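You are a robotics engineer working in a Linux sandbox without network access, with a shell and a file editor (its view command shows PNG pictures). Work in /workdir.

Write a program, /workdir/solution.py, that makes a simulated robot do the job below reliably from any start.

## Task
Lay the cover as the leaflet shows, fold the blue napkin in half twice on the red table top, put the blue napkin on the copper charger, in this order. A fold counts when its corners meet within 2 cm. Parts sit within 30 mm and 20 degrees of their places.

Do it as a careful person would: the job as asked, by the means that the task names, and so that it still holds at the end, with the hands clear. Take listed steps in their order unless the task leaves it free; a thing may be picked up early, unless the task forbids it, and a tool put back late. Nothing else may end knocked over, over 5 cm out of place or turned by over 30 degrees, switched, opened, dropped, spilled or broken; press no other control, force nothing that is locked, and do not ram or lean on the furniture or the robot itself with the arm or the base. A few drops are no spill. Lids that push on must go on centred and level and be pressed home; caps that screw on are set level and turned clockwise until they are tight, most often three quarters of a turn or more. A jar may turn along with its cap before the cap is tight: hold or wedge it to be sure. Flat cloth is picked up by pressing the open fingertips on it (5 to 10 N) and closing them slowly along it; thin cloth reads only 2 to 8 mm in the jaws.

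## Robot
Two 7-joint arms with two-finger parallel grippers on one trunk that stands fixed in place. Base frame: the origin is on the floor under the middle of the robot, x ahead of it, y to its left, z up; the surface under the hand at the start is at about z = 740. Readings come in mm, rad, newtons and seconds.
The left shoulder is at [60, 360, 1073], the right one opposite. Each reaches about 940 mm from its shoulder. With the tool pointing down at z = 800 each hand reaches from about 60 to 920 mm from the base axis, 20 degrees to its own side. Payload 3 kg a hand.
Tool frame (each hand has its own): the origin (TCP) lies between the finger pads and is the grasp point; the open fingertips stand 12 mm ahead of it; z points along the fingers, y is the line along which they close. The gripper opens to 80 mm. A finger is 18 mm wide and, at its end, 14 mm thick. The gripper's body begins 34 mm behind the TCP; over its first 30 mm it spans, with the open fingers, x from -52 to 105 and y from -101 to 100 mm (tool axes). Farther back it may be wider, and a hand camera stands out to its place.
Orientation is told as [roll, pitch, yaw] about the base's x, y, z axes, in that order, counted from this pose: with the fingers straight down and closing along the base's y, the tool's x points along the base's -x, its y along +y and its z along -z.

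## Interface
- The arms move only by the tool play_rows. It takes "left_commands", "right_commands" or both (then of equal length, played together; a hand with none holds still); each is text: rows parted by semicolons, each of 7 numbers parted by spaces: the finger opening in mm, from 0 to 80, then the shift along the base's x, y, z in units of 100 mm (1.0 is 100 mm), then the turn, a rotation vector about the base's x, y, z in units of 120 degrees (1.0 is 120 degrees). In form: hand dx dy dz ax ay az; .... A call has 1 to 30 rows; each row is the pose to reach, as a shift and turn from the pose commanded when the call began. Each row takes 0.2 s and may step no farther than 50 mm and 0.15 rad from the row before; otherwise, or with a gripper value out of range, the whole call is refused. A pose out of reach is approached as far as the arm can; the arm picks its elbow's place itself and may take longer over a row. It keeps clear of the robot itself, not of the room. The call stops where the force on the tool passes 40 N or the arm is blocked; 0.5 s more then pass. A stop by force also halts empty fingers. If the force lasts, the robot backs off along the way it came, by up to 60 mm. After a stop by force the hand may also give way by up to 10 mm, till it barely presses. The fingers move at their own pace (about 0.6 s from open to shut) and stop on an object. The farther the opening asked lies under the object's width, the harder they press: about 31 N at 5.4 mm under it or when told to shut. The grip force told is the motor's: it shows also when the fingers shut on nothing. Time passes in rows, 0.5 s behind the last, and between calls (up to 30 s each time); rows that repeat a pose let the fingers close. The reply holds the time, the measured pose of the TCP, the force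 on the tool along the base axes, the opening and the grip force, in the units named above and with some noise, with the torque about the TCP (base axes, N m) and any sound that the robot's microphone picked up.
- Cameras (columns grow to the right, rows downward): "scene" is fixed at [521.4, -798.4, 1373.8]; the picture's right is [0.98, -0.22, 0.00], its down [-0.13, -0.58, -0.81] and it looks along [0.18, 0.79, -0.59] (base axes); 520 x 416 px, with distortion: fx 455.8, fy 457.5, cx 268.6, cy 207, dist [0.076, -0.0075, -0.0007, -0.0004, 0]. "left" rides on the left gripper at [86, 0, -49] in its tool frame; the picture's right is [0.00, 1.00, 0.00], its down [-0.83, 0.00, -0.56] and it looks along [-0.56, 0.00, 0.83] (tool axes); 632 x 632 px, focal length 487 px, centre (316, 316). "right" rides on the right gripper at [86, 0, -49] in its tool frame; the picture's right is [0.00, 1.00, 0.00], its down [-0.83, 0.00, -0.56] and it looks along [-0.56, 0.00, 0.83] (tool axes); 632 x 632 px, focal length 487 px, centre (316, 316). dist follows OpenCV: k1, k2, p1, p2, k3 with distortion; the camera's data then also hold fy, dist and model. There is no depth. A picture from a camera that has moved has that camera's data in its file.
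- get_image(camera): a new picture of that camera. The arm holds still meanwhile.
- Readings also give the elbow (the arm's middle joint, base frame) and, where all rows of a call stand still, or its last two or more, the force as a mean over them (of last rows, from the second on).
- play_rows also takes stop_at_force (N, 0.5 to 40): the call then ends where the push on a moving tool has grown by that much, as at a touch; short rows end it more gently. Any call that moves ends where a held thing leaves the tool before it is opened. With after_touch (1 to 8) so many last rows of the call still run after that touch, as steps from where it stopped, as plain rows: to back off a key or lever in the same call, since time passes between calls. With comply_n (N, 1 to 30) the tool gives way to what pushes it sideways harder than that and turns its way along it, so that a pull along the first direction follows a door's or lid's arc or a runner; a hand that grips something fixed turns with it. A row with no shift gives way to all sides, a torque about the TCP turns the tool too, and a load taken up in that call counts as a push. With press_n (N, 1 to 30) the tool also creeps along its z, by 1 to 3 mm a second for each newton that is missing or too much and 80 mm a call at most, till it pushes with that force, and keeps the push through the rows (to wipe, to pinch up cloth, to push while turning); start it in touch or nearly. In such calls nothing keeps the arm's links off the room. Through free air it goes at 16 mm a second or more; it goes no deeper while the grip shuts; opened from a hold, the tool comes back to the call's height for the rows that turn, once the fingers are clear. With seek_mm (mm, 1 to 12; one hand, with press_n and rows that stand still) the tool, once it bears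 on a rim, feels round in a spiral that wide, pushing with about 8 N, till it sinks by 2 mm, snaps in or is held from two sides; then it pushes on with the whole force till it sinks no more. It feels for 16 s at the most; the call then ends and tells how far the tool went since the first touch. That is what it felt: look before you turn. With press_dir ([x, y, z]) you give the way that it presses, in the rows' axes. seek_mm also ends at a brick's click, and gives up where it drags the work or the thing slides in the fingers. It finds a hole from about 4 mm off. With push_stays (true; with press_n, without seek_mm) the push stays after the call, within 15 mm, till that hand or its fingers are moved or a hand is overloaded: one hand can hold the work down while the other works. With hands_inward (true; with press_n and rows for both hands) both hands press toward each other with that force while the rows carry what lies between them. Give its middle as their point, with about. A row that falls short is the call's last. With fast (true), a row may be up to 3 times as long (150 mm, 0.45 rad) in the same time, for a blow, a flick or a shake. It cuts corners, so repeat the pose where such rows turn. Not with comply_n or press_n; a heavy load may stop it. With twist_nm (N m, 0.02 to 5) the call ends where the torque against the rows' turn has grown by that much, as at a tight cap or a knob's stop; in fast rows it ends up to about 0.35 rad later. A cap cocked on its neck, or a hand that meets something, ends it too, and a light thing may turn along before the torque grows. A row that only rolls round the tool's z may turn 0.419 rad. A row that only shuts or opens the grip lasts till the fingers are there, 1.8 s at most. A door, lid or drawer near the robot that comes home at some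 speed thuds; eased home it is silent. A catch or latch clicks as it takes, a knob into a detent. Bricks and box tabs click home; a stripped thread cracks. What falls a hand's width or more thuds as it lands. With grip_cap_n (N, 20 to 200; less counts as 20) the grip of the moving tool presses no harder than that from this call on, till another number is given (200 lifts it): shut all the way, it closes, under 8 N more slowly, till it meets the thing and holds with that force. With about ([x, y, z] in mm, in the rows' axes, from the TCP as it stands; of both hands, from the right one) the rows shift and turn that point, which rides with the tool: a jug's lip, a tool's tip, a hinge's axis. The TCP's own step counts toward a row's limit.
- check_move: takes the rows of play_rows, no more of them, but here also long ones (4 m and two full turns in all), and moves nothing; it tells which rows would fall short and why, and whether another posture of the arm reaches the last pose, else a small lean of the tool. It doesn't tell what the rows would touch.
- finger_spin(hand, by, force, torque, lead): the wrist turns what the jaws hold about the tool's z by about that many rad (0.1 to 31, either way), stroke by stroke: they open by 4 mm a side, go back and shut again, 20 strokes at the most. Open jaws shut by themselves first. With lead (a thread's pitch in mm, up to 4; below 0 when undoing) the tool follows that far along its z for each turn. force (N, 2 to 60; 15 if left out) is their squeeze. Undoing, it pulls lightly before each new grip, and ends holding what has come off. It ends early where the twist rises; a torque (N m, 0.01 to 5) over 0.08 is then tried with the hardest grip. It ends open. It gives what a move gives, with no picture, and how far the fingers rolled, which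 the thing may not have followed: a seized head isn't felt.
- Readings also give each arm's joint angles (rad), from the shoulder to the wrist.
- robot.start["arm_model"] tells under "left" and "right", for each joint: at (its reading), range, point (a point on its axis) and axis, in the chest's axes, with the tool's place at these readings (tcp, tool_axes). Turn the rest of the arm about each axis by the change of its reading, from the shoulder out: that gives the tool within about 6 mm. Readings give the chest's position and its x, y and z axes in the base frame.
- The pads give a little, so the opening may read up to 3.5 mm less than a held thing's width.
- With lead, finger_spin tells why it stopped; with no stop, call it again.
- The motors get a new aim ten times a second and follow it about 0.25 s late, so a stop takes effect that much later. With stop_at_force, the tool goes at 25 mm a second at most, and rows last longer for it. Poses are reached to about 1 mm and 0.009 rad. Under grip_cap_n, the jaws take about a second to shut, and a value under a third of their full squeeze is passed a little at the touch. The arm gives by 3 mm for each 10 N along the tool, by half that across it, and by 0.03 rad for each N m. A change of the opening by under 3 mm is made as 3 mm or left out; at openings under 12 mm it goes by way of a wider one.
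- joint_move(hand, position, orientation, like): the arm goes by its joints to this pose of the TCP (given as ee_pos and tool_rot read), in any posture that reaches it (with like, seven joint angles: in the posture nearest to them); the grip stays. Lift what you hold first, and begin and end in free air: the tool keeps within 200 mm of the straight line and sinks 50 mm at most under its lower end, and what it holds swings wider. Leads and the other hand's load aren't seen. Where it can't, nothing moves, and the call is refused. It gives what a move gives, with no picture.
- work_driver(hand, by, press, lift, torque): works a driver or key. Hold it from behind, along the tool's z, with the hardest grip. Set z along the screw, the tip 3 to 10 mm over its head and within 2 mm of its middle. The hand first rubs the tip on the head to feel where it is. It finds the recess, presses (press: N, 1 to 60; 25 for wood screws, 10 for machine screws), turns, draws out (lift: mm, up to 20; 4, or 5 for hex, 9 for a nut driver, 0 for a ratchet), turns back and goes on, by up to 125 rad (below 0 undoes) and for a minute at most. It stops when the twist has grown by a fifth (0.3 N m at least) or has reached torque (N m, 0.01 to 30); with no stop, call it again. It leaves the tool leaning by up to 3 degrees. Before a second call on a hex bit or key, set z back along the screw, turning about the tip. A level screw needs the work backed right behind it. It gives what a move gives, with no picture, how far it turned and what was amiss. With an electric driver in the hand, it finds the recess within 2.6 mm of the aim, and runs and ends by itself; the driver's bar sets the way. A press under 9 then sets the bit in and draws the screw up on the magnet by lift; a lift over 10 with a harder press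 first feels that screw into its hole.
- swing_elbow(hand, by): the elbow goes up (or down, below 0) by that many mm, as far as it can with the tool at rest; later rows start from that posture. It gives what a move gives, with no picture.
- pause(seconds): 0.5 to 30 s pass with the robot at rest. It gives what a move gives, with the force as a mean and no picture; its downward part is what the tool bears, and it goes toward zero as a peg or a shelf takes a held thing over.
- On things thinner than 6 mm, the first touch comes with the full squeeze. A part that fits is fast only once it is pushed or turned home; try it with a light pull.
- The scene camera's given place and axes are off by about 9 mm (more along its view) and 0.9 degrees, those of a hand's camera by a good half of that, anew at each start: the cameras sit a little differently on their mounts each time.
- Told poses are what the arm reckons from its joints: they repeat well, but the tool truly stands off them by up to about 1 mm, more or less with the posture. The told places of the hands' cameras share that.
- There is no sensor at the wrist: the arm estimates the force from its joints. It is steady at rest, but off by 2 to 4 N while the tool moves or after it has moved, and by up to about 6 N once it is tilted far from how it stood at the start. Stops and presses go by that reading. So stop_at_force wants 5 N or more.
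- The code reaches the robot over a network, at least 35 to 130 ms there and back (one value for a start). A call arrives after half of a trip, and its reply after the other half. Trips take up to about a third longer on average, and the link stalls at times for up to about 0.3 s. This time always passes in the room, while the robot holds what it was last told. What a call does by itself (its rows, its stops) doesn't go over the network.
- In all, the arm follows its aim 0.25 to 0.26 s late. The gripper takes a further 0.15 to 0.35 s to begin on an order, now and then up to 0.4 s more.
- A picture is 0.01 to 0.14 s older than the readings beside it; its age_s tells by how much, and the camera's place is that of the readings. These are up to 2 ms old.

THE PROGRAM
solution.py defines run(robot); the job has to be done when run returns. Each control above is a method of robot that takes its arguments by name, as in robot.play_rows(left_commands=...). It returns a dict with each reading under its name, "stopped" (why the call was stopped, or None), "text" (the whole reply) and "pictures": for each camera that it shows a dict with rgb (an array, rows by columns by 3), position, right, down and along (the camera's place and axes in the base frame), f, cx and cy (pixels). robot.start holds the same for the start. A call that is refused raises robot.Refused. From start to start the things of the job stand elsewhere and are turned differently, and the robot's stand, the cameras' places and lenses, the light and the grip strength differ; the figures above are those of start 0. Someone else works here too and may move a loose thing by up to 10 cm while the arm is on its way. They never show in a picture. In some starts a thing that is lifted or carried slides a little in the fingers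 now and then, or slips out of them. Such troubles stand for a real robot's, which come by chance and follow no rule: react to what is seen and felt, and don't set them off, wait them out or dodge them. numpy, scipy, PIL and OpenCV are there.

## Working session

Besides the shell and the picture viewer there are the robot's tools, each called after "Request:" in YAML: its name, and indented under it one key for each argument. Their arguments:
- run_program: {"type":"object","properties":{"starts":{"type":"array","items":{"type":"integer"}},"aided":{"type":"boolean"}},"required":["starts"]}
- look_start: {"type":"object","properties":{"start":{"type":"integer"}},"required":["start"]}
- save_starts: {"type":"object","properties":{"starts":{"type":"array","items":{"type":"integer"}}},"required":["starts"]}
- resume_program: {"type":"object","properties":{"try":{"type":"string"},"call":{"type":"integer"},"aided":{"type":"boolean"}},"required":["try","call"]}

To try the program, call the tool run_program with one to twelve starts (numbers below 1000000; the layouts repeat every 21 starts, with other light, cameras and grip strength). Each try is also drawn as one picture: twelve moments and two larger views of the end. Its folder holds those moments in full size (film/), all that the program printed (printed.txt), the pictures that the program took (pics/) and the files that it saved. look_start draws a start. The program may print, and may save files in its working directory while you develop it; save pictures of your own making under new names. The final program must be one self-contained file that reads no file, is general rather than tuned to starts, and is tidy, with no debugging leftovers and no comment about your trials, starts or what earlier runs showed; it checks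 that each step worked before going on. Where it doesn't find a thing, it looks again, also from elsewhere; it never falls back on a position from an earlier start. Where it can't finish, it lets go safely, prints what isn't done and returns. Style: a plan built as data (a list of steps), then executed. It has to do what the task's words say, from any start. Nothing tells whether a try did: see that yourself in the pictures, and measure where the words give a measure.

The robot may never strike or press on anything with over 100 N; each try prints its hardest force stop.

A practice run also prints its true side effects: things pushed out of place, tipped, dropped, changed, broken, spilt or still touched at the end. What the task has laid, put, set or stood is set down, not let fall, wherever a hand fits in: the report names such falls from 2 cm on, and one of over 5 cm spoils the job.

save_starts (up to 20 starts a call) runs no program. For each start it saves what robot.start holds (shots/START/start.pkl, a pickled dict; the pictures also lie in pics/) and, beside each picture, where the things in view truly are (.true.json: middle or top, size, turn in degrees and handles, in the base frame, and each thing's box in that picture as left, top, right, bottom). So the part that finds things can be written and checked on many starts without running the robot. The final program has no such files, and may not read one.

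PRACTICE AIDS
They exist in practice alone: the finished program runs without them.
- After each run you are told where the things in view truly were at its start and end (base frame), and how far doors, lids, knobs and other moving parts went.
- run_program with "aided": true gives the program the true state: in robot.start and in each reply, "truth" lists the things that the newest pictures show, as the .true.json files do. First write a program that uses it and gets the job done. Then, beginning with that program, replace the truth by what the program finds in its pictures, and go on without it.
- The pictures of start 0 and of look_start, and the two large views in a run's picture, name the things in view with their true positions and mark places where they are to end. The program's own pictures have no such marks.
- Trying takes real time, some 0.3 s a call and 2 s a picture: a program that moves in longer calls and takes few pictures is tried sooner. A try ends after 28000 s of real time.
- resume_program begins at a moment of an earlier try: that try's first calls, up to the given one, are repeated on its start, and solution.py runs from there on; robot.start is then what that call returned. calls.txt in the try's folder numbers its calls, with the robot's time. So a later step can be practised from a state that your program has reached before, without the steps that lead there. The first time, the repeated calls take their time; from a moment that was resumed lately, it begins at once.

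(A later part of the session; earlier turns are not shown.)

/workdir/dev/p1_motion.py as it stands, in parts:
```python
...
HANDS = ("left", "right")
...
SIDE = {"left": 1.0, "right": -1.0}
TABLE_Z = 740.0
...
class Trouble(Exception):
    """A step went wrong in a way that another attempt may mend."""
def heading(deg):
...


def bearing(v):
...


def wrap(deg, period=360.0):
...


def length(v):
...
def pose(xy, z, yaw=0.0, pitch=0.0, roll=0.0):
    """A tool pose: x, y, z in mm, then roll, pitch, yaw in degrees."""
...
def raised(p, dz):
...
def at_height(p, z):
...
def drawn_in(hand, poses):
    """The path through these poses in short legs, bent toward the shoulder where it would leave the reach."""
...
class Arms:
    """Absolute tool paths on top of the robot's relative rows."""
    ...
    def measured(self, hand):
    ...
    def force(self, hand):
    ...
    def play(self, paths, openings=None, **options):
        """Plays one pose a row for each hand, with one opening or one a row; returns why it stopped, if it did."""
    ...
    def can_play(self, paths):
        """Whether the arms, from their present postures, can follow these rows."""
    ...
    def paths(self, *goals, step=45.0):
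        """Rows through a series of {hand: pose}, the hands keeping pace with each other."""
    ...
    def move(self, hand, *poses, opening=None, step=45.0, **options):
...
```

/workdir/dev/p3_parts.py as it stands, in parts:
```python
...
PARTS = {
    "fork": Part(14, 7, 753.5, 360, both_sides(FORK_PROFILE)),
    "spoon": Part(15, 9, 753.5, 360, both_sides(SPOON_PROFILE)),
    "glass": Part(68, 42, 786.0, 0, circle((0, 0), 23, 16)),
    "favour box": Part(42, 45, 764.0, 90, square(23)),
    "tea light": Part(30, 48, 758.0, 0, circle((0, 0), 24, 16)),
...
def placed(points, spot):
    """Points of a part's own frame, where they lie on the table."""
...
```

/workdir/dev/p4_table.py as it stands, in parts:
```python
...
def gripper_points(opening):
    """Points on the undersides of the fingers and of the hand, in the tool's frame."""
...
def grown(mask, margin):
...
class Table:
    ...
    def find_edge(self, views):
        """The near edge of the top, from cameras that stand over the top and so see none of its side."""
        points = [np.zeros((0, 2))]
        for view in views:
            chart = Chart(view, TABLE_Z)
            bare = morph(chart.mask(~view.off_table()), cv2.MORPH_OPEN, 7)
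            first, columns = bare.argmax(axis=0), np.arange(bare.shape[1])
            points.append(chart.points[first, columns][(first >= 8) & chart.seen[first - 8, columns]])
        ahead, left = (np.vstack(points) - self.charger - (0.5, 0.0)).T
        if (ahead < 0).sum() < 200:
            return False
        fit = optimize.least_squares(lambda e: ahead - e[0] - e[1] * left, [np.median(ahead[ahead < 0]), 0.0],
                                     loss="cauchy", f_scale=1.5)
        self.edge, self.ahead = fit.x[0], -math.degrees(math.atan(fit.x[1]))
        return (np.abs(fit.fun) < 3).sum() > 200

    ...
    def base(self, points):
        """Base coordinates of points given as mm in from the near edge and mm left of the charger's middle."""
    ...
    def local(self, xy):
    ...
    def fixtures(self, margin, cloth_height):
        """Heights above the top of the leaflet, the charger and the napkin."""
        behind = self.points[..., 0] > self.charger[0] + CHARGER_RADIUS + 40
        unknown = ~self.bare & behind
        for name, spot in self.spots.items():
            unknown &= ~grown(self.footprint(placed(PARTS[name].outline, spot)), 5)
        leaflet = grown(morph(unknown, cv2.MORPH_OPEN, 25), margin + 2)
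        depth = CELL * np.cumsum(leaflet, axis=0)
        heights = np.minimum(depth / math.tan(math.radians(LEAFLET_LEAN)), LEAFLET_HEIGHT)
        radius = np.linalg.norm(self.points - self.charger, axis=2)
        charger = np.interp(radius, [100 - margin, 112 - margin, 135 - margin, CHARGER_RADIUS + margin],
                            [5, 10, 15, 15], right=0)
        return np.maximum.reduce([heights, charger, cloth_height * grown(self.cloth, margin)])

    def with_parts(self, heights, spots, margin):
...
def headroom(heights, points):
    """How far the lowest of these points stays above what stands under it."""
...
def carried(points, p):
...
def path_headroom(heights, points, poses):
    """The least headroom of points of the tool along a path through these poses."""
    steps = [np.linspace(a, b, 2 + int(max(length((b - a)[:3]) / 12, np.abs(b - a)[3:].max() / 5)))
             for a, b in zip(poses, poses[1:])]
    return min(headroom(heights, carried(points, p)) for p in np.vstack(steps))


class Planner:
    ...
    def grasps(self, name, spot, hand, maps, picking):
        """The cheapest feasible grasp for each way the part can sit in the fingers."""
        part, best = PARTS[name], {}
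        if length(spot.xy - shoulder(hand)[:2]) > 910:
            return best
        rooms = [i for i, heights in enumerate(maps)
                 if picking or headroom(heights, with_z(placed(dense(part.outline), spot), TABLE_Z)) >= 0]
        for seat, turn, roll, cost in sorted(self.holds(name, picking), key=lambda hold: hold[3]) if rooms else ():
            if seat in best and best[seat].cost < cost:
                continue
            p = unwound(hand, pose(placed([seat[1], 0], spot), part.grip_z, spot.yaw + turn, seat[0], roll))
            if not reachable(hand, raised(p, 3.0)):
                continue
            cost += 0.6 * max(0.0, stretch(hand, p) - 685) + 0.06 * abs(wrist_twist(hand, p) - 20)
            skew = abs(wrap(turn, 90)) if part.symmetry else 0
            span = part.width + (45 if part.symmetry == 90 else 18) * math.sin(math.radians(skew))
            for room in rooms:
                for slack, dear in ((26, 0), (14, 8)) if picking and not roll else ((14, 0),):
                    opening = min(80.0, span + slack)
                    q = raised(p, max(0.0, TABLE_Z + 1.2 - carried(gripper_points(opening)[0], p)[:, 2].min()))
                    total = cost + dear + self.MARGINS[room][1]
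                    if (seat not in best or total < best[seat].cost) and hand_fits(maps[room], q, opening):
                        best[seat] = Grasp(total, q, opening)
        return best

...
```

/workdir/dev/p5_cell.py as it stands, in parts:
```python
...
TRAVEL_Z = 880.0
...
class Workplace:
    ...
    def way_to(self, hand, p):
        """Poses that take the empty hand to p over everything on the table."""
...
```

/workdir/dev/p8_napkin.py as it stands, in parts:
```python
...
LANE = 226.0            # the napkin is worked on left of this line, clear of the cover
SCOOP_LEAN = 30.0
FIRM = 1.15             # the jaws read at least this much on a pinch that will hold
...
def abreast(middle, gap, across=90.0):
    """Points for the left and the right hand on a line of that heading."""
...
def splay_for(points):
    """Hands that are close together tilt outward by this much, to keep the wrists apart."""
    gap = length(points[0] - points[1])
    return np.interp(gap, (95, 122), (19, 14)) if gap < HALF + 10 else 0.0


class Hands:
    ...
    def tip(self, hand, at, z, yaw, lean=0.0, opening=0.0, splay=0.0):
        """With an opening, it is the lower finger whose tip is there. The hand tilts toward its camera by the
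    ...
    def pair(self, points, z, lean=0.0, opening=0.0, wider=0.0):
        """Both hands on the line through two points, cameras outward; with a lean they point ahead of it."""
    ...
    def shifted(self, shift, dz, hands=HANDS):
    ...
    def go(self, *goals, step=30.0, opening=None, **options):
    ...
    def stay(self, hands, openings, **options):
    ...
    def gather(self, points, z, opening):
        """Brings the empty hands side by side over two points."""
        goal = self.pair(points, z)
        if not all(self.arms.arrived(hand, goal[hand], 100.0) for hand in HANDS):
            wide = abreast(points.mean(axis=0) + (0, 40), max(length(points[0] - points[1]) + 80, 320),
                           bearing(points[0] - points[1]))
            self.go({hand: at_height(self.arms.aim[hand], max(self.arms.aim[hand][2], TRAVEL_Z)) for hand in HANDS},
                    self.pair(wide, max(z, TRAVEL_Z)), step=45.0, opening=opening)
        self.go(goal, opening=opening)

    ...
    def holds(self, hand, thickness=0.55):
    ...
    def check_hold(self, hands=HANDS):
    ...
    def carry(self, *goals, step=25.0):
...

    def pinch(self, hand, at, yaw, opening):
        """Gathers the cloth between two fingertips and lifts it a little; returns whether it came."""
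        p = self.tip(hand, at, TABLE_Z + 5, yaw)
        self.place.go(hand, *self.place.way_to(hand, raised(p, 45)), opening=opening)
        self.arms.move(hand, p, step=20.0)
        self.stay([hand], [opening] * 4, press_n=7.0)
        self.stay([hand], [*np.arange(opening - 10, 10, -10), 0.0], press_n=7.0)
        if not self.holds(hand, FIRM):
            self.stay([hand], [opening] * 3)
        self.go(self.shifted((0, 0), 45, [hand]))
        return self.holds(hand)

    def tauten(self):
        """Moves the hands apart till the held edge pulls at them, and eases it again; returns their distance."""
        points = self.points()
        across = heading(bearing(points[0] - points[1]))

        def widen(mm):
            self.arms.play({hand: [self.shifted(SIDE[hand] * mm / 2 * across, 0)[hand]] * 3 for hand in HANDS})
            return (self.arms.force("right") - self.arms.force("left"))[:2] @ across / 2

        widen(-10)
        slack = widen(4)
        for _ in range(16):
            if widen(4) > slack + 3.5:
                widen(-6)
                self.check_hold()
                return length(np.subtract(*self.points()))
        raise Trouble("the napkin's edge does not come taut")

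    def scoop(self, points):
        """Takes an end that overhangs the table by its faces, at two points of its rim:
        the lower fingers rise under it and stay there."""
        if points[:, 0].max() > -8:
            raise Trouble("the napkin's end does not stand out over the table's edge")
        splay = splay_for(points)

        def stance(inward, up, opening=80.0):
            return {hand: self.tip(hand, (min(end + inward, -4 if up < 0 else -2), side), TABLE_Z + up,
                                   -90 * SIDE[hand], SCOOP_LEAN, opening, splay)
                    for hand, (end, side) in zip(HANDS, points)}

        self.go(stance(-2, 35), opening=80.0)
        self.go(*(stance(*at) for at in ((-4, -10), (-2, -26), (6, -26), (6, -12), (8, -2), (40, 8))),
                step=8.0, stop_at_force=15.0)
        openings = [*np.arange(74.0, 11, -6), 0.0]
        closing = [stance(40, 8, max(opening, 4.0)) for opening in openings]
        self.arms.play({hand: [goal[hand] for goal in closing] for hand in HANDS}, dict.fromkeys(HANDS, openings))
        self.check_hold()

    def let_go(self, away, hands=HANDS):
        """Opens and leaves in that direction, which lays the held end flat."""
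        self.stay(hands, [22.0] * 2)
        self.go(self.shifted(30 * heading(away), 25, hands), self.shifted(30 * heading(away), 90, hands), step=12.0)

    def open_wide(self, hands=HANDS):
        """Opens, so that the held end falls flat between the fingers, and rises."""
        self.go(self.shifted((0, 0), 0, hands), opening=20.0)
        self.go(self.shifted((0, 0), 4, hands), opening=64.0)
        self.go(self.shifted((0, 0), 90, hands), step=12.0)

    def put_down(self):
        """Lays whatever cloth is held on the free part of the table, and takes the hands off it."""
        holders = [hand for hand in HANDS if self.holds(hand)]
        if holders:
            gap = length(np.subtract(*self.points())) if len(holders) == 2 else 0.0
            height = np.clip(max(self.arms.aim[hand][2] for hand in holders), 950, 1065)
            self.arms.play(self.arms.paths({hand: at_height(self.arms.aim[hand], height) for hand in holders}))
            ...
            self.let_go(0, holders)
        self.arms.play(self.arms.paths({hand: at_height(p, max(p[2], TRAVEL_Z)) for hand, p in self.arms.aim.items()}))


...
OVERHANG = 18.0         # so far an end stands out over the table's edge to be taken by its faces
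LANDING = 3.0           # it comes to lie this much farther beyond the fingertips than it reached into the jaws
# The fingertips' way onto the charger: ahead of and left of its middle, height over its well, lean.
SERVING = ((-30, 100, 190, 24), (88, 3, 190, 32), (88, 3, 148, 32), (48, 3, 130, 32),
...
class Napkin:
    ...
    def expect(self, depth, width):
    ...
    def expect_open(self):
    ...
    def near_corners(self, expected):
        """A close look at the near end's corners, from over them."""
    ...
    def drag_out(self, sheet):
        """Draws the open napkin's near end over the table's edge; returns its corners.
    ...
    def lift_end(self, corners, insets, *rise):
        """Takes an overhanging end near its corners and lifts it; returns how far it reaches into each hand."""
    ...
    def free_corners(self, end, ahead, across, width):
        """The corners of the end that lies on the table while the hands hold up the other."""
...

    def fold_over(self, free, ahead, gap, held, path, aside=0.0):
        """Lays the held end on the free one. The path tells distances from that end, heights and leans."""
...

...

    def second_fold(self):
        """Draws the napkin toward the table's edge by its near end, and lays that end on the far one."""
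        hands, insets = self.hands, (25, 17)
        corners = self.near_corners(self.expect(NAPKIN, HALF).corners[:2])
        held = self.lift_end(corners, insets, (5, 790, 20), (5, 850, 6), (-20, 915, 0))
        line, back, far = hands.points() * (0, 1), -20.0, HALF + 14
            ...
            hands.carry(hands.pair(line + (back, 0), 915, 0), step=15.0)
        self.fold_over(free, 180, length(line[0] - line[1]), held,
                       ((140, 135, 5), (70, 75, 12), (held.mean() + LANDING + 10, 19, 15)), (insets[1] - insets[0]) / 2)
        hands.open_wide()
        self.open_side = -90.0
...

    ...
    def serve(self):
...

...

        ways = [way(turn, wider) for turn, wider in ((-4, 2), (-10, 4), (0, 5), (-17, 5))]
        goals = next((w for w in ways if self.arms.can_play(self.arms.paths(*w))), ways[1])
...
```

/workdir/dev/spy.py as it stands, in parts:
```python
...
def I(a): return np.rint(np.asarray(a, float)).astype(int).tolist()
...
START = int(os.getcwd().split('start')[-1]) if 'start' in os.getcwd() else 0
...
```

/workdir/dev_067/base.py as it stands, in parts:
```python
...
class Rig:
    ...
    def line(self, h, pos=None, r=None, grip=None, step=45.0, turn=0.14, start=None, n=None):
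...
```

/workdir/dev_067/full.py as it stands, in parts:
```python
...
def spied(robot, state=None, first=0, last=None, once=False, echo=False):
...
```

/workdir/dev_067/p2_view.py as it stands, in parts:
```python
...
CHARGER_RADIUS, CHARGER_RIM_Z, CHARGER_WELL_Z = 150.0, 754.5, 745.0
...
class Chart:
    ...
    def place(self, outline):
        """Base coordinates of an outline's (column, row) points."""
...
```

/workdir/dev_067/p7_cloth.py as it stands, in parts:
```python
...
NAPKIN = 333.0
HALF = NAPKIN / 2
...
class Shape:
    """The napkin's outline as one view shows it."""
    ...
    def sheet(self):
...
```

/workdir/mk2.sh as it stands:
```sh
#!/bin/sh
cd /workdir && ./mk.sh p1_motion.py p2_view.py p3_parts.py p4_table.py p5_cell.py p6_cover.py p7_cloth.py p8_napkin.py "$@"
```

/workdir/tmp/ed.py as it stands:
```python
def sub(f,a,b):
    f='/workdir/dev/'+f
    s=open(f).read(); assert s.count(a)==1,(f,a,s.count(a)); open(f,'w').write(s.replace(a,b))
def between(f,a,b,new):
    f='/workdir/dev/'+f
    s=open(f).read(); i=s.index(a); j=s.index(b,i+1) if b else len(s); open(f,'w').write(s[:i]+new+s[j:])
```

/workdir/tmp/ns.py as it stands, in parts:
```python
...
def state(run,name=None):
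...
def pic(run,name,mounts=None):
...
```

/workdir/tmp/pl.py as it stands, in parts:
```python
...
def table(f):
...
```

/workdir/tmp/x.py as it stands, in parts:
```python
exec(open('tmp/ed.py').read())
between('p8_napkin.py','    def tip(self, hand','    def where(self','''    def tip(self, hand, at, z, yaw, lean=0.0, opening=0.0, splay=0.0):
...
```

View /workdir/tmp/a.png

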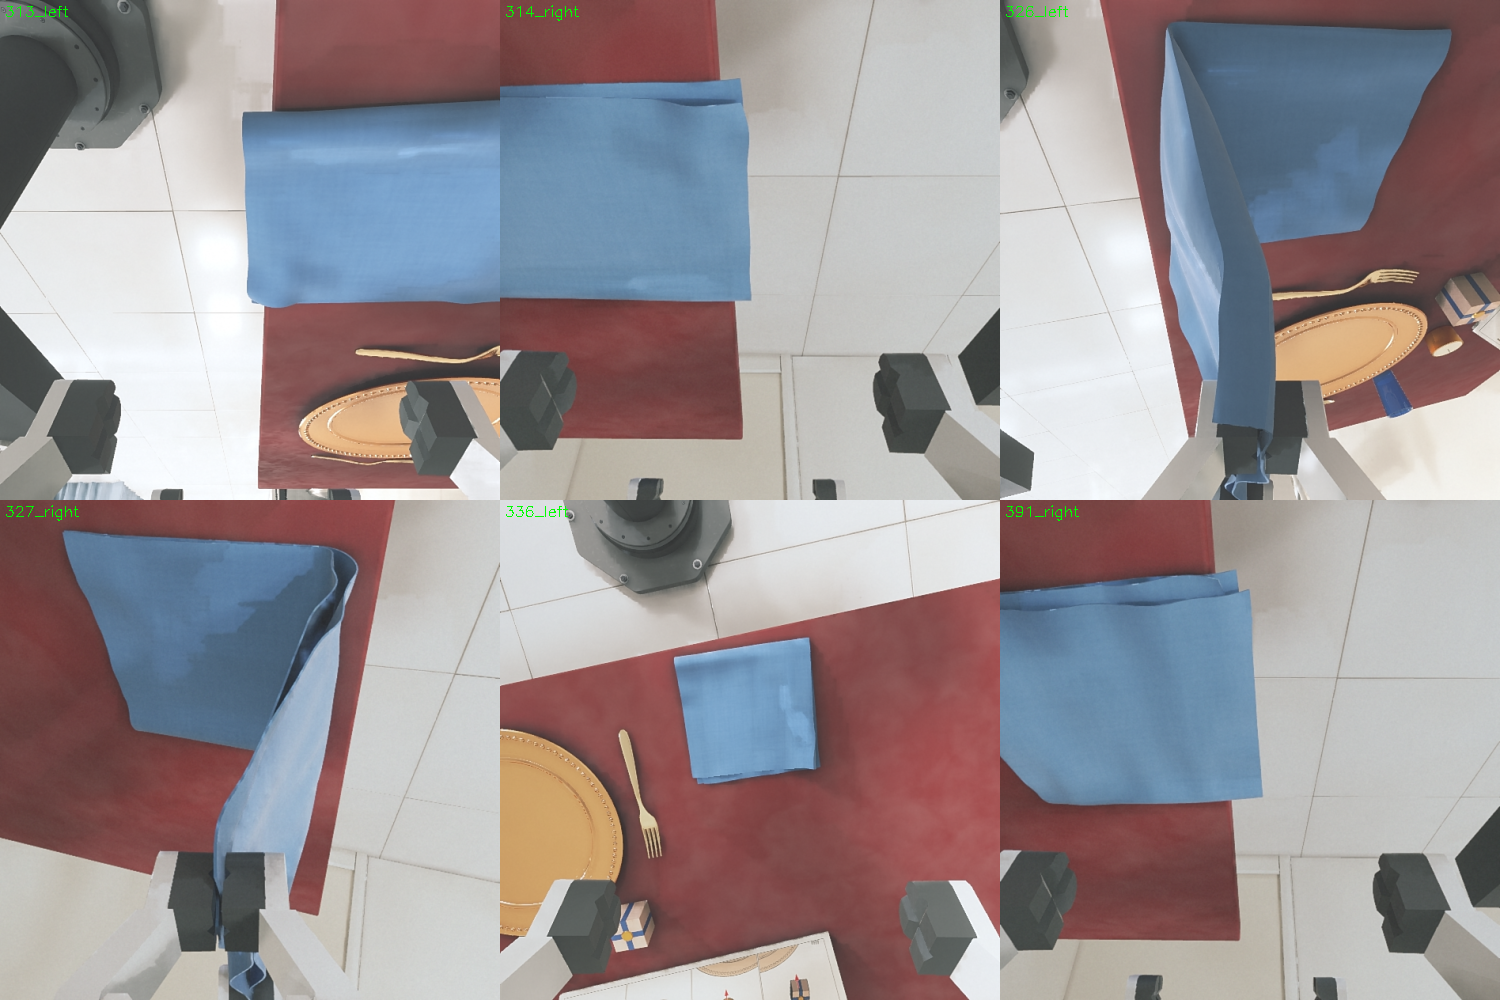

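```bash
cd /workdir && python3 - <<'E'
exec(open('tmp/ed.py').read())
sub('p4_table.py','''    return min(headroom(heights, carried(points, p)) for p in np.vstack(steps))''','''    return min(headroom(heights, carried(points, p)) for p in np.vstack([poses[0], *steps]))''')
sub('p4_table.py','''        radius = np.linalg.norm(self.points - self.charger, axis=2)
        charger = np.interp(radius, [100 - margin, 112 - margin, 135 - margin, CHARGER_RADIUS + margin],
                            [5, 10, 15, 15], right=0)
        return np.maximum.reduce([heights, charger, cloth_height * grown(self.cloth, margin)])
''','''        return np.maximum.reduce([heights, self.charger_height(self.points, margin),
                                  cloth_height * grown(self.cloth, margin)])

    def charger_height(self, xy, margin=0.0):
        return np.interp(np.linalg.norm(xy - self.charger, axis=-1),
                         [100 - margin, 112 - margin, 135 - margin, CHARGER_RADIUS + margin], [5, 10, 15, 15], right=0)
''')
sub('p4_table.py','''        part, best = PARTS[name], {}
''','''        part, best, support = PARTS[name], {}, self.table.charger_height(spot.xy)
''')
sub('p4_table.py','''pose(placed([seat[1], 0], spot), part.grip_z, spot.yaw''','''pose(placed([seat[1], 0], spot), part.grip_z + support, spot.yaw''')
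sub('p4_table.py','''                    q = raised(p, max(0.0, TABLE_Z + 1.2 - carried(gripper_points(opening)[0], p)[:, 2].min()))
''','''                    fingers = carried(gripper_points(opening)[0], p)
                    floor = self.table.charger_height(fingers[:, :2], self.MARGINS[room][0]) if support else 0.0
                    q = raised(p, max(0.0, (TABLE_Z + floor + 1.2 - fingers[:, 2]).max()))
''')
between('p8_napkin.py','    def pinch(','    def tauten','''    def pinch(self, hand, at, yaw, opening):
        """Gathers the cloth between two fingertips and lifts it a little; returns whether it came firmly."""
        p = self.tip(hand, at, TABLE_Z + 5, yaw)
        self.place.go(hand, *self.place.way_to(hand, raised(p, 45)), opening=opening)
        self.arms.move(hand, p, step=20.0)
        self.stay([hand], [opening] * 4, press_n=7.0)
        self.stay([hand], [*np.arange(opening - 10, 10, -10), 0.0], press_n=7.0)
        if self.holds(hand, FIRM):
            self.arms.move(hand, raised(p, 45))
            if self.holds(hand, FIRM):
                return True
            self.arms.move(hand, raised(p, 4), step=15.0)
        self.stay([hand], [opening + 10] * 3)
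        self.arms.move(hand, raised(p, 45))
        return False

''')
between('p8_napkin.py','    def let_go(','    def open_wide','''    def rise(self, z, hands=HANDS, step=45.0):
        """Goes up to that height, and inward where the reach ends."""
        here = self.arms.aim
        self.arms.play(self.arms.paths({hand: drawn_in(hand, [here[hand], at_height(here[hand], max(here[hand][2], z))])[-1]
                                        for hand in hands}, step=step))

    def let_go(self, away, hands=HANDS):
        """Opens and leaves in that direction, which lays the held end flat."""
        self.stay(hands, [22.0] * 2)
        self.arms.play(self.arms.paths(self.shifted(30 * heading(away), 25, hands), step=12.0))
        self.rise(TRAVEL_Z, hands, step=15.0)

''')
sub('p8_napkin.py','''        self.go(self.shifted((0, 0), 90, hands), step=12.0)

    def put_down''','''        self.rise(TRAVEL_Z, hands, step=12.0)

    def put_down''')
sub('p8_napkin.py','''        self.arms.play(self.arms.paths({hand: at_height(p, max(p[2], TRAVEL_Z)) for hand, p in self.arms.aim.items()}))
''','''        self.rise(TRAVEL_Z)
''')
sub('p8_napkin.py','''            self.go({hand: at_height(self.arms.aim[hand], max(self.arms.aim[hand][2], TRAVEL_Z)) for hand in HANDS},
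                    self.pair(wide, max(z, TRAVEL_Z)), step=45.0, opening=opening)
''','''            self.rise(TRAVEL_Z)
            self.go(self.pair(wide, max(z, TRAVEL_Z)), step=45.0, opening=opening)
''')
between('p8_napkin.py','    def fold_over(','    def second_fold','''    def fold_over(self, free, ahead, gap, landing, path, aside):
        """Lays the held end on the free one, each hand its own way short of it.
        The path tells distances from there, heights and leans."""
        hands, forward = self.hands, heading(ahead)
        goal = free + np.outer(landing, forward)
        across = bearing(goal[0] - goal[1])
        way, end = np.sign(wrap(across - ahead)), goal.mean(axis=0) + aside * heading(across)
        hands.carry(*(hands.pair(abreast(end + distance * forward, gap, across), TABLE_Z + up, way * lean)
                      for distance, up, lean in path), step=12.0)
        self.middle = free.mean(axis=0) + HALF / 2 * forward

    def first_fold(self):
        """Lifts the napkin by one edge, lays its lower half crosswise, with one side over the table's edge,
        and the upper half back on it. The upper half lies a little askew, as the second fold will draw it back."""
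        hands, lane = self.hands, max(LANE + 30, self.table.local((0, 90))[1])
        depth, high = HALF - OVERHANG - 4, TABLE_Z + NAPKIN + 8
        held = self.lift_end(self.drag_out(self.expect_open()), (28, 28), (15, 790, 20), (25, 860, 6), (80, high, 0))
        gap, hang = hands.tauten(), NAPKIN - held.mean()
        hands.carry(*(hands.pair(abreast((depth, lane + left), gap, across), high) for left, across in ((80, 60), (30, 30))))
        for _ in range(3):
            hands.carry(hands.pair(abreast((depth, lane - 45), gap, 0), high))
            hands.carry(*(hands.pair(abreast((depth, lane + left), gap, 0), TABLE_Z + hang + up, -lean)
                          for left, up, lean in TOUCHING_DOWN), step=15.0)
            free = self.free_corners((depth, lane), 90, 0, NAPKIN)
            if abs(free[1, 0] + OVERHANG + 1) < 9:
                break
            depth -= free[1, 0] + OVERHANG
        self.fold_over(free, 90, gap, held + (4, -2), ((153, hang - 143, 15), (158, hang - 184, 15), (0, 19, 28)), 2)
        hands.let_go(-90)
        self.expect(NAPKIN, HALF)

''')
sub('p8_napkin.py','''        self.fold_over(free, 180, length(line[0] - line[1]), held,
                       ((140, 135, 5), (70, 75, 12), (held.mean() + LANDING + 10, 19, 15)), (insets[1] - insets[0]) / 2)
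''','''        self.fold_over(free, 180, length(line[0] - line[1]), held + 11,
                       ((110, 135, 5), (40, 75, 12), (0, 19, 15)), (insets[1] - insets[0]) / 2)
''')
sub('p8_napkin.py','''LANDING = 3.0           # it comes to lie this much farther beyond the fingertips than it reached into the jaws
''','''# A hanging end brushes the table sideways, so that it trails: way to the left, its height if it hung free, lean.
TOUCHING_DOWN = ((-45, 13, 0), (0, 1, 4), (40, -8, 8), (80, -28, 11), (120, -56, 12), (108, -73, 0))
''')
sub('p8_napkin.py','''        corners = self.near_corners(self.expect(NAPKIN, HALF).corners[:2])
''','''        sheet = self.expect(NAPKIN, HALF)
        corners = self.near_corners(sheet.corners[:2])
        if corners[:, 0].max() > -10:
            corners = self.drag_out(sheet)
''')
E
cat > dev/e16.py <<'E'


def run(robot):
    call, first, last = {14: (267, 9, 12), 9: (156, 5, 6)}[START]
    spied(robot, '/workdir/runs/073_start%d/s_%d.pkl' % (START, call), first, last, once=True, echo=True)
E
./mk2.sh p9_job.py spy.py full.py e16.py
```

```text
1970 ../solution.py
```

Request:
resume_program:
  try: "073_start9"
  call: 156
  aided: true

```text
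start 9: the program ran to its end; ended at 308 s after 16 calls; force stops 0; side effects: none; picture: runs/074_start9/film.png
truly, at the start (base frame, mm): dessert fork middle [776.0, 347.0, 746.0], turned -97.0 degrees; dessert spoon middle [710.0, 324.0, 747.0], turned -91.0 degrees; blue shot glass middle [752.0, 75.0, 774.0], turned -93.0 degrees; pink favour box middle [811.0, -431.0, 761.0], turned -98.0 degrees; gold tea light middle [834.0, 27.0, 755.0], turned -100.0 degrees; blue napkin middle [588.0, 220.0, 758.0], its own corners [[619.0, 304.0, 742.0], [673.0, 174.0, 741.0], [638.0, 104.0, 741.0], [505.0, 228.0, 741.0]], 29% lying open; red table top top [810.0, 0.0, 740.0], turned -90.0 degrees; cover charger top [650.0, -170.0, 745.0], turned -90.0 degrees; copper charger middle [650.0, -170.0, 747.0], turned -90.0 degrees
truly, at the end (base frame, mm): dessert fork middle [631.0, 13.0, 746.0], turned 0.0 degrees; dessert spoon middle [629.0, -362.0, 747.0], turned 0.0 degrees; blue shot glass middle [798.0, -311.0, 774.0], turned -109.0 degrees; pink favour box middle [810.0, -41.0, 761.0], turned 180.0 degrees; gold tea light middle [840.0, -172.0, 755.0], turned -158.0 degrees; blue napkin middle [588.0, 220.0, 758.0], its own corners [[619.0, 304.0, 742.0], [673.0, 174.0, 741.0], [638.0, 104.0, 741.0], [505.0, 228.0, 741.0]], 29% lying open; red table top top [810.0, 0.0, 740.0], turned -90.0 degrees; cover charger top [650.0, -170.0, 745.0], turned -90.0 degrees; copper charger middle [650.0, -170.0, 747.0], turned -90.0 degrees; leaflet middle [989.0, -89.0, 873.0], turned -92.0 degrees
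== 5 lay the tea light  call 0 T 284
  289 tea light right c68 [736, -103, 0]->[845, -170, 0] lift 42

DONE []
```

Request:
resume_program:
  try: "073_start14"
  call: 267
  aided: true

```text
start 14: the program ran to its end; ended at 638 s after 100 calls; force stops 0; side effects: none; picture: runs/075_start14/film.png
truly, at the start (base frame, mm): dessert fork middle [823.0, 237.0, 746.0], turned -71.0 degrees; dessert spoon middle [727.0, 195.0, 747.0], turned -85.0 degrees; blue shot glass middle [734.0, 10.0, 774.0], turned -78.0 degrees; pink favour box middle [896.0, -380.0, 761.0], turned -64.0 degrees; gold tea light middle [732.0, -69.0, 755.0], turned -70.0 degrees; blue napkin middle [588.0, 120.0, 758.0], its own corners [[619.0, 205.0, 742.0], [673.0, 74.0, 741.0], [638.0, 4.0, 741.0], [505.0, 128.0, 741.0]], 29% lying open; red table top top [810.0, -100.0, 740.0], turned -90.0 degrees; cover charger top [650.0, -270.0, 745.0], turned -90.0 degrees; copper charger middle [650.0, -270.0, 747.0], turned -90.0 degrees
truly, at the end (base frame, mm): dessert fork middle [631.0, -87.0, 746.0], turned -1.0 degrees; dessert spoon middle [629.0, -458.0, 747.0], turned 0.0 degrees; blue napkin middle [653.0, 85.0, 744.0], its own corners [[729.0, 5.0, 749.0], [720.0, 7.0, 749.0], [739.0, 3.0, 741.0], [729.0, 0.0, 745.0]], 26% lying open; cover charger top [650.0, -270.0, 745.0], turned -90.0 degrees; leaflet middle [1014.0, -39.0, 873.0], turned -98.0 degrees; copper charger middle [650.0, -270.0, 747.0], turned -90.0 degrees
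 7], [167, 358, 5]] open 0.26 top 16 sides [6, 7, 10, 2] max 10
  look 560 [[-8, 452], [105, 328], [229, 438], [116, 565]] size 167 169 turn 42 miss [5, 4, 3, 2] fill 0.98
    T 560  [[101, 331, 2], [101, 337, 1], [105, 331, 7], [106, 329, 5]] open 0.26 top 16 sides [6, 6, 9, 3] max 10
  look 582 [[23, 525], [32, 360], [199, 366], [191, 535]] size 168 167 turn 3 miss [5, 4, 3, 3] fill 0.98
    T 582  [[34, 362, 2], [38, 366, 1], [35, 360, 8], [35, 359, 4]] open 0.26 top 16 sides [3, 5, 9, 4] max 9
== 11 put the napkin on the charger  call 68 T 582
  look 592 [[23, 525], [32, 360], [200, 366], [191, 535]] size 168 167 turn 3 miss [5, 4, 3, 3] fill 0.98
    T 592  [[34, 362, 2], [38, 366, 1], [35, 360, 8], [35, 359, 4]] open 0.26 top 16 sides [3, 5, 9, 4] max 9
    end [-24, 523] expected [-18, 525]
    end [-17, 365] expected [-18, 360]
  scoop [[-24, 499], [-17, 382]]
    T 606 before [[-19, 366, -7], [-15, 372, -5], [-21, 365, 5], [-21, 363, 0]] open 0.25 top 16 sides [7, 6, 13, 5] max 13
   widths [3.2, 3.1]
   can True [[115, 180, 1340], [278, -297, 1308]]
   STOP 625.1 stopped in row 16 (left hand): the arm was blocked (arm near the other arm); the commanded pose is now the measured one [] {'left': ([630, -114, 944, 24, -17, -94], [737, -212, 945, 32, -17, -94], [154, 109, 1260]), 'right': ([622, -239, 944, -24, -17, 85], [727, -335, 945, -32, -17, 86], [201, -400, 1365])}
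put the napkin on the charger: the hands did not get there (stopped in row 16 (left hand): the arm was blocked (arm near the other arm); the commanded pose is now the measured one)
  let go [[230, 406], [230, 286]] [3.0, 3.0]
    T 632 held [[229, 278, 63], [229, 281, 56], [230, 278, 66], [229, 275, 63]] open 0.19 top 66 sides [3, 7, 10, 4] max 10

UNDONE ['F2 11', 'F3 10', '11@625 the hands did not get there (stopped in row 16 (left hand): the arm wa']
```

```bash
cd /workdir && python3 - <<'E'
exec(open('tmp/ed.py').read())
sub('p8_napkin.py','np.interp(gap, (95, 122), (19, 14))','np.interp(gap, (95, 125), (20, 16))')
sub('p8_napkin.py','''        splay = splay_for(points)

        def stance''','''        splay = min(splay_for(points), 14.5)

        def stance''')
between('p8_napkin.py','        ways = [way(turn','        hands.open_wide()','''        ways = [way(turn, wider) for turn, wider in ((-5, 4), (-11, 4), (0, 6), (-17, 6), (-8, 0))]
        for goals in ways:
            if self.arms.can_play(self.arms.paths(*goals)) and not self.arms.play(self.arms.paths(*goals[:2], step=20.0)):
                break
        else:
            raise Trouble("the arms find no way to the charger")
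        hands.check_hold()
        hands.carry(*goals[2:], step=12.0)
''')
E
./mk2.sh p9_job.py spy.py full.py e16.py
```

```text
1974 ../solution.py
```

Request:
resume_program:
  try: "073_start14"
  call: 267
  aided: true

```text
start 14: the program ran to its end; ended at 506 s after 20 calls; force stops 0; side effects: none; picture: runs/076_start14/film.png
truly, at the start (base frame, mm): dessert fork middle [823.0, 237.0, 746.0], turned -71.0 degrees; dessert spoon middle [727.0, 195.0, 747.0], turned -85.0 degrees; blue shot glass middle [734.0, 10.0, 774.0], turned -78.0 degrees; pink favour box middle [896.0, -380.0, 761.0], turned -64.0 degrees; gold tea light middle [732.0, -69.0, 755.0], turned -70.0 degrees; blue napkin middle [588.0, 120.0, 758.0], its own corners [[619.0, 205.0, 742.0], [673.0, 74.0, 741.0], [638.0, 4.0, 741.0], [505.0, 128.0, 741.0]], 29% lying open; red table top top [810.0, -100.0, 740.0], turned -90.0 degrees; cover charger top [650.0, -270.0, 745.0], turned -90.0 degrees; copper charger middle [650.0, -270.0, 747.0], turned -90.0 degrees
truly, at the end (base frame, mm): dessert fork middle [631.0, -87.0, 746.0], turned -1.0 degrees; dessert spoon middle [629.0, -458.0, 747.0], turned 0.0 degrees; blue shot glass middle [798.0, -410.0, 774.0], turned -108.0 degrees; pink favour box middle [809.0, -142.0, 761.0], turned -91.0 degrees; gold tea light middle [845.0, -271.0, 755.0], turned -130.0 degrees; blue napkin middle [603.0, 171.0, 742.0], its own corners [[771.0, 88.0, 741.0], [764.0, 92.0, 741.0], [437.0, 97.0, 733.0], [439.0, 92.0, 736.0]], 51% lying open; red table top top [810.0, -100.0, 740.0], turned -90.0 degrees; cover charger top [650.0, -270.0, 745.0], turned -90.0 degrees; copper charger middle [650.0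, -270.0, 747.0], turned -90.0 degrees
== 9 fold it in half again  call 0 T 482
  look 483 [[-16, 524], [-12, 360], [323, 364], [325, 527]] size 338 164 turn 1 miss [3, 6, 3, 3] fill 0.98
    T 483  [[323, 363, 1], [314, 366, 1], [-11, 364, 0], [-9, 360, 0]] open 0.49 top 13 sides [332, 9, 325, 4] max 334
    end [-13, 515] expected [-16, 524]
    end [-6, 359] expected [-12, 360]
    end [-13, 523] expected [-16, 524]
    end [-13, 361] expected [-18, 360]
  scoop [[-13, 498], [-13, 378]]
    T 496 before [[318, 359, 1], [311, 363, 1], [-17, 367, -2], [-15, 362, -2]] open 0.51 top 13 sides [333, 8, 328, 5] max 335
fold it in half again: the hands did not get there (stopped in row 16 (left hand): the force on the tool changed by as much as was asked; the commanded pose now lies on the row's line, as far along as the tool got)

UNDONE ['9@504 the hands did not get there (stopped in row 16 (left hand): the force ']
```

```bash
cd /workdir && cat > dev/e18.py <<'E'


def run(robot):
    call = {14: 267}[START]
    pl = Arms.play
    f = open('q.txt', 'w')
    def play(self, paths, *a, **k):
        r = pl(self, paths, *a, **k)
        print('%.0f' % self.reply['clock'], *[(I(self.measured(h)), np.round(self.reply[h + '_joint angles'], 1).tolist(), I(self.force(h))) for h in HANDS], r and r[:30], file=f, flush=True)
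        return r
    Arms.play = play
    spied(robot, '/workdir/runs/073_start%d/s_%d.pkl' % (START, call), 9, 12, once=True)
E
./mk2.sh p9_job.py spy.py full.py e18.py; python3 - <<'E'
exec(open('/workdir/tmp/ns.py').read())
for s in (14,19,13,11,12,15,7,9):
    t,m=state('073_start%d'%s); print(s, t.charger, t.base((0,300)), t.base((0,520)), t.ahead)
E
```

```text
1981 ../solution.py
14 [ 650.8 -270.1] [452.4  31.4] [454.  251.4] -0.4197626024167991
19 [ 649.9 -171.1] [451.8 129. ] [451.9 349. ] -0.013604472083271382
13 [ 649.2 -170.2] [451.1 130.4] [451.8 350.4] -0.1769390369906966
11 [ 649.  -170.8] [450.8 129.8] [451.4 349.8] -0.17193243628040117
12 [ 650.  -169.8] [451.  129.9] [450.7 349.9] 0.09310224620567677
15 [650.8 -71.4] [451.3 228.5] [451.2 448.5] 0.026346454259728813
7 [650.  -69.1] [451.4 231. ] [451.5 451. ] -0.02366157754932605
9 [ 651.1 -170.7] [451.9 128.9] [451.5 348.9] 0.11807610134608093
```

Request:
resume_program:
  try: "073_start14"
  call: 267
  aided: true

```text
start 14: the program ran to its end; ended at 655 s after 102 calls; force stops 0; side effects: none; picture: runs/077_start14/film.png
truly, at the start (base frame, mm): dessert fork middle [823.0, 237.0, 746.0], turned -71.0 degrees; dessert spoon middle [727.0, 195.0, 747.0], turned -85.0 degrees; blue shot glass middle [734.0, 10.0, 774.0], turned -78.0 degrees; pink favour box middle [896.0, -380.0, 761.0], turned -64.0 degrees; gold tea light middle [732.0, -69.0, 755.0], turned -70.0 degrees; blue napkin middle [588.0, 120.0, 758.0], its own corners [[619.0, 205.0, 742.0], [673.0, 74.0, 741.0], [638.0, 4.0, 741.0], [505.0, 128.0, 741.0]], 29% lying open; red table top top [810.0, -100.0, 740.0], turned -90.0 degrees; cover charger top [650.0, -270.0, 745.0], turned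 -90.0 degrees; copper charger middle [650.0, -270.0, 747.0], turned -90.0 degrees
truly, at the end (base frame, mm): dessert fork middle [631.0, -87.0, 746.0], turned -1.0 degrees; dessert spoon middle [629.0, -458.0, 747.0], turned 0.0 degrees; blue shot glass middle [798.0, -410.0, 774.0], turned -108.0 degrees; pink favour box middle [809.0, -142.0, 761.0], turned -91.0 degrees; gold tea light middle [845.0, -271.0, 755.0], turned -130.0 degrees; blue napkin middle [648.0, -257.0, 748.0], its own corners [[563.0, -330.0, 746.0], [564.0, -326.0, 746.0], [564.0, -332.0, 754.0], [564.0, -335.0, 749.0]], 26% lying open; red table top top [810.0, -100.0, 740.0], turned -90.0 degrees; cover charger top [650.0, -270.0, 745.0], turned -90.0 degrees; copper charger middle [650.0, -270.0, 747.0], turned -90.0 degrees
DONE ['F2 12', 'F3 11', 'F4 10']
```

```bash
cd /workdir && cat runs/077_start14/q.txt | tr -d ',' | head -24
```

```text
483 ([608 182 1151 0 22 -10] [0.0 0.4 0.4 1.4 -0.1 1.8 0.2] [-1 2 1]) ([430 -430 1050 0 0 0] [-0.1 -0.5 -0.1 2.6 -0.1 1.0 -0.1] [1 0 0]) None
484 ([608 182 1151 0 22 -10] [0.0 0.4 0.4 1.4 -0.1 1.8 0.2] [-1 2 1]) ([430 -430 1050 0 0 0] [-0.1 -0.5 -0.1 2.6 -0.1 1.0 -0.1] [1 0 0]) None
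488 ([446 374 892 0 0 -91] [-0.1 -0.1 0.1 2.8 0.0 0.5 -1.6] [0 1 0]) ([443 53 892 0 0 90] [0.5 0.3 0.3 2.2 -0.1 0.7 -0.6] [0 1 1]) None
489 ([444 244 882 0 -16 -91] [0.1 -0.1 0.1 2.7 0.6 0.5 -1.9] [-1 2 -2]) ([443 103 882 0 -16 90] [0.4 0.4 0.4 2.2 0.1 0.4 -0.8] [0 0 2]) None
491 ([486 238 801 0 -17 -89] [0.1 0.3 0.2 2.6 0.8 0.3 -2.0] [1 1 -2]) ([488 109 802 0 -17 91] [0.4 0.7 0.4 2.0 -0.0 0.3 -0.9] [0 1 1]) None
493 ([486 238 756 0 -17 -89] [0.0 0.4 0.3 2.5 0.9 0.2 -2.2] [-2 2 1]) ([489 110 757 0 -17 92] [0.4 0.8 0.4 2.0 -0.0 0.2 -0.9] [-2 0 3]) None
494 ([486 237 756 0 -17 -89] [0.0 0.5 0.3 2.5 0.9 0.2 -2.2] [-2 2 4]) ([489 110 756 0 -17 91] [0.5 0.8 0.3 2.0 -0.0 0.2 -0.9] [-2 0 6]) None
495 ([486 237 756 0 -17 -92] [0.0 0.4 0.3 2.5 0.8 0.2 -2.2] [0 2 4]) ([484 111 756 0 -17 89] [0.5 0.8 0.3 2.0 -0.0 0.2 -0.8] [0 2 6]) None
496 ([486 237 804 0 -17 -92] [0.0 0.3 0.2 2.6 0.8 0.3 -2.0] [0 2 1]) ([483 112 804 0 -17 89] [0.5 0.6 0.4 2.0 -0.0 0.3 -0.8] [-1 0 0]) None
498 ([441 244 881 0 -16 -91] [0.1 -0.1 0.2 2.7 0.6 0.5 -1.9] [0 2 0]) ([441 104 881 0 -16 89] [0.4 0.4 0.5 2.2 0.1 0.4 -0.8] [0 1 -1]) None
500 ([467 236 804 30 -15 -90] [1.0 0.3 -0.6 2.5 2.6 0.3 -3.6] [-1 2 0]) ([468 100 804 -30 -15 89] [1.5 0.7 -0.6 2.2 -0.3 -0.2 -0.1] [-1 1 0]) None
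505 ([480 236 777 30 -15 -90] [1.4 0.6 -0.9 2.5 2.5 0.5 -3.2] [2 3 -1]) ([480 100 778 -30 -15 89] [1.4 0.8 -0.6 2.2 -0.3 -0.2 -0.1] [-2 2 0]) None
508 ([447 231 759 30 -15 -90] [1.5 0.7 -0.9 2.6 2.6 0.6 -3.2] [2 3 2]) ([447 105 760 -30 -15 89] [1.5 0.8 -0.6 2.2 -0.2 -0.3 -0.1] [0 1 2]) None
511 ([434 232 926 0 -17 -90] [1.1 -0.3 -0.8 2.8 0.1 0.5 -1.4] [0 1 -1]) ([432 104 926 0 -17 89] [0.2 0.3 0.7 2.2 -0.0 0.4 -0.7] [0 2 0]) None
512 ([480 232 916 15 -17 -90] [1.3 -0.2 -1.0 2.8 0.3 0.1 -1.6] [1 1 -1]) ([480 104 916 -15 -17 89] [0.5 0.4 0.3 2.2 -0.4 0.2 -0.4] [-1 0 1]) None
515 ([414 232 926 0 -17 -90] [1.0 -0.4 -0.8 2.8 0.1 0.5 -1.4] [-1 1 -2]) ([413 105 927 0 -17 89] [0.2 0.3 0.7 2.3 -0.0 0.4 -0.7] [-1 1 0]) None
517 ([480 231 915 15 -17 -90] [1.3 -0.2 -1.0 2.8 0.4 0.1 -1.6] [1 2 -1]) ([480 104 916 -15 -17 89] [0.4 0.4 0.4 2.2 -0.4 0.2 -0.4] [-2 0 0]) None
522 ([609 227 769 -15 -16 -92] [0.9 0.9 -0.8 1.9 1.0 1.1 -2.1] [-2 1 0]) ([605 100 770 15 -17 88] [0.2 1.1 0.6 1.4 -0.1 0.8 -1.0] [-2 2 2]) None
523 ([609 227 769 -15 -16 -92] [0.9 0.9 -0.8 1.9 1.0 1.1 -2.1] [-2 1 0]) ([605 100 770 15 -17 88] [0.2 1.1 0.6 1.4 -0.1 0.8 -1.0] [-2 2 2]) None
524 ([609 227 773 -15 -16 -92] [0.9 0.9 -0.8 1.9 1.0 1.1 -2.1] [-1 1 -1]) ([605 100 774 15 -17 88] [0.2 1.0 0.6 1.4 -0.1 0.8 -1.0] [0 1 1]) None
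527 ([609 227 879 -15 -16 -92] [1.0 0.7 -0.9 1.9 0.9 1.3 -2.0] [0 2 -1]) ([605 100 879 15 -17 88] [0.2 0.9 0.6 1.5 -0.1 1.0 -0.9] [-1 0 0]) None
530 ([609 227 879 -15 -16 -92] [1.0 0.7 -0.9 1.9 0.9 1.3 -2.0] [1 0 -2]) ([429 -431 1049 0 0 0] [-0.6 -0.5 0.4 2.6 0.2 1.0 -0.4] [2 3 0]) None
535 ([548 177 1150 0 22 -12] [1.5 0.7 -1.6 1.6 0.6 1.9 -0.3] [0 0 0]) ([430 -430 1050 0 0 0] [-0.6 -0.5 0.4 2.6 0.2 1.0 -0.4] [1 2 0]) None
536 ([548 180 1150 0 22 -12] [1.5 0.7 -1.6 1.6 0.5 1.9 -0.3] [0 -2 0]) ([430 -430 1050 0 0 0] [-0.6 -0.5 0.4 2.6 0.2 1.0 -0.4] [1 2 0]) None
```

```bash
cd /workdir && python3 - <<'E'
exec(open('tmp/ed.py').read())
between('p8_napkin.py','        def stance(inward','        openings = [*np.arange(74','''        def stance(inward, up, opening=80.0):
            return {hand: self.tip(hand, (min(end + inward, -clearance + 2 * (up > 0)), side), TABLE_Z + up,
                                   -90 * SIDE[hand], SCOOP_LEAN, opening, splay)
                    for hand, (end, side) in zip(HANDS, points)}

        for clearance in (4.0, 6.5, 9.0):
            self.go(stance(-2, 35), opening=80.0)
            way = [stance(*at) for at in ((-4, -10), (-2, -26), (6, -26), (6, -12), (8, -2), (40, 8))]
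            if not self.arms.play(self.arms.paths(*way, step=8.0), stop_at_force=15.0):
                break
            self.go(self.shifted((-25, 0), -5))
        else:
            raise Trouble("the fingers do not get under the napkin's end")
''')
sub('p4_table.py','self.charger - (0.5, 0.0)).T','self.charger - (1.5, 0.0)).T')
E
python3 - <<'E'
exec(open('/workdir/tmp/ns.py').read())
import re
for run in ['073_start%d'%s for s in (19,13,12,15,11,14,7)]+['066_start5','066_start17']:
    t,m=state(run)
    for f in sorted(glob.glob('/workdir/runs/%s/pics/*left.png'%run))[14:]:
        n=f.split('/')[-1][:-4]; v=pic(run,n,m)
        if v.at[2]>1150 and abs(t.local(v.at[:2])[1]-400)<120:
            try: s=Shape(v,t)
            except Trouble: continue
            print(run,n,[(np.rint(c.at).astype(int).tolist(),int(c.inward),int(c.angle),c.legs,round(c.shading,2)) for c in s.corners()]); break
E
```

```text
073_start19 196_left [([226, 418], 131, 103, [16, 16], 0.21), ([219, 343], 168, 97, [30, 30], 0.09), ([185, 276], 137, 88, [40, 75], 0.01), ([94, 274], 50, 100, [16, 75], 0.13)]
073_start13 206_left [([235, 433], 172, 96, [16, 22], 0.22), ([219, 343], 168, 98, [30, 30], 0.08), ([184, 275], 137, 89, [40, 75], 0.01), ([93, 273], 50, 100, [16, 75], 0.13)]
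073_start12 204_left [([231, 426], 141, 107, [16, 22], 0.21), ([221, 344], 169, 98, [30, 30], 0.08), ([187, 277], 138, 88, [40, 75], 0.01), ([96, 273], 53, 103, [16, 75], 0.13)]
073_start15 183_left [([234, 431], 156, 97, [16, 16], 0.15), ([220, 345], 167, 97, [30, 30], 0.08), ([186, 277], 137, 89, [40, 75], 0.01), ([94, 275], 49, 97, [16, 75], 0.12)]
073_start11 182_left [([230, 426], 143, 105, [16, 22], 0.2), ([219, 343], 168, 98, [30, 30], 0.08), ([185, 276], 137, 87, [40, 75], 0.01), ([95, 274], 52, 103, [16, 75], 0.14)]
073_start14 194_left [([232, 431], 172, 96, [16, 22], 0.18), ([218, 342], 168, 97, [30, 30], 0.07), ([183, 275], 137, 87, [40, 75], 0.01), ([92, 273], 50, 97, [16, 75], 0.12)]
073_start7 234_left [([231, 425], 140, 99, [16, 22], 0.18), ([220, 342], 168, 96, [30, 30], 0.1), ([185, 275], 137, 88, [40, 75], 0.01), ([94, 272], 51, 100, [16, 75], 0.12)]
066_start5 209_left [([228, 426], 143, 114, [16, 22], 0.22), ([219, 343], 167, 98, [30, 30], 0.09), ([184, 276], 137, 88, [40, 75], 0.01), ([94, 274], 53, 106, [16, 75], 0.14)]
066_start17 163_left [([233, 428], 148, 100, [16, 22], 0.19), ([221, 344], 168, 97, [30, 30], 0.08), ([187, 277], 137, 88, [40, 75], 0.01), ([95, 274], 51, 101, [16, 75], 0.12)]
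```

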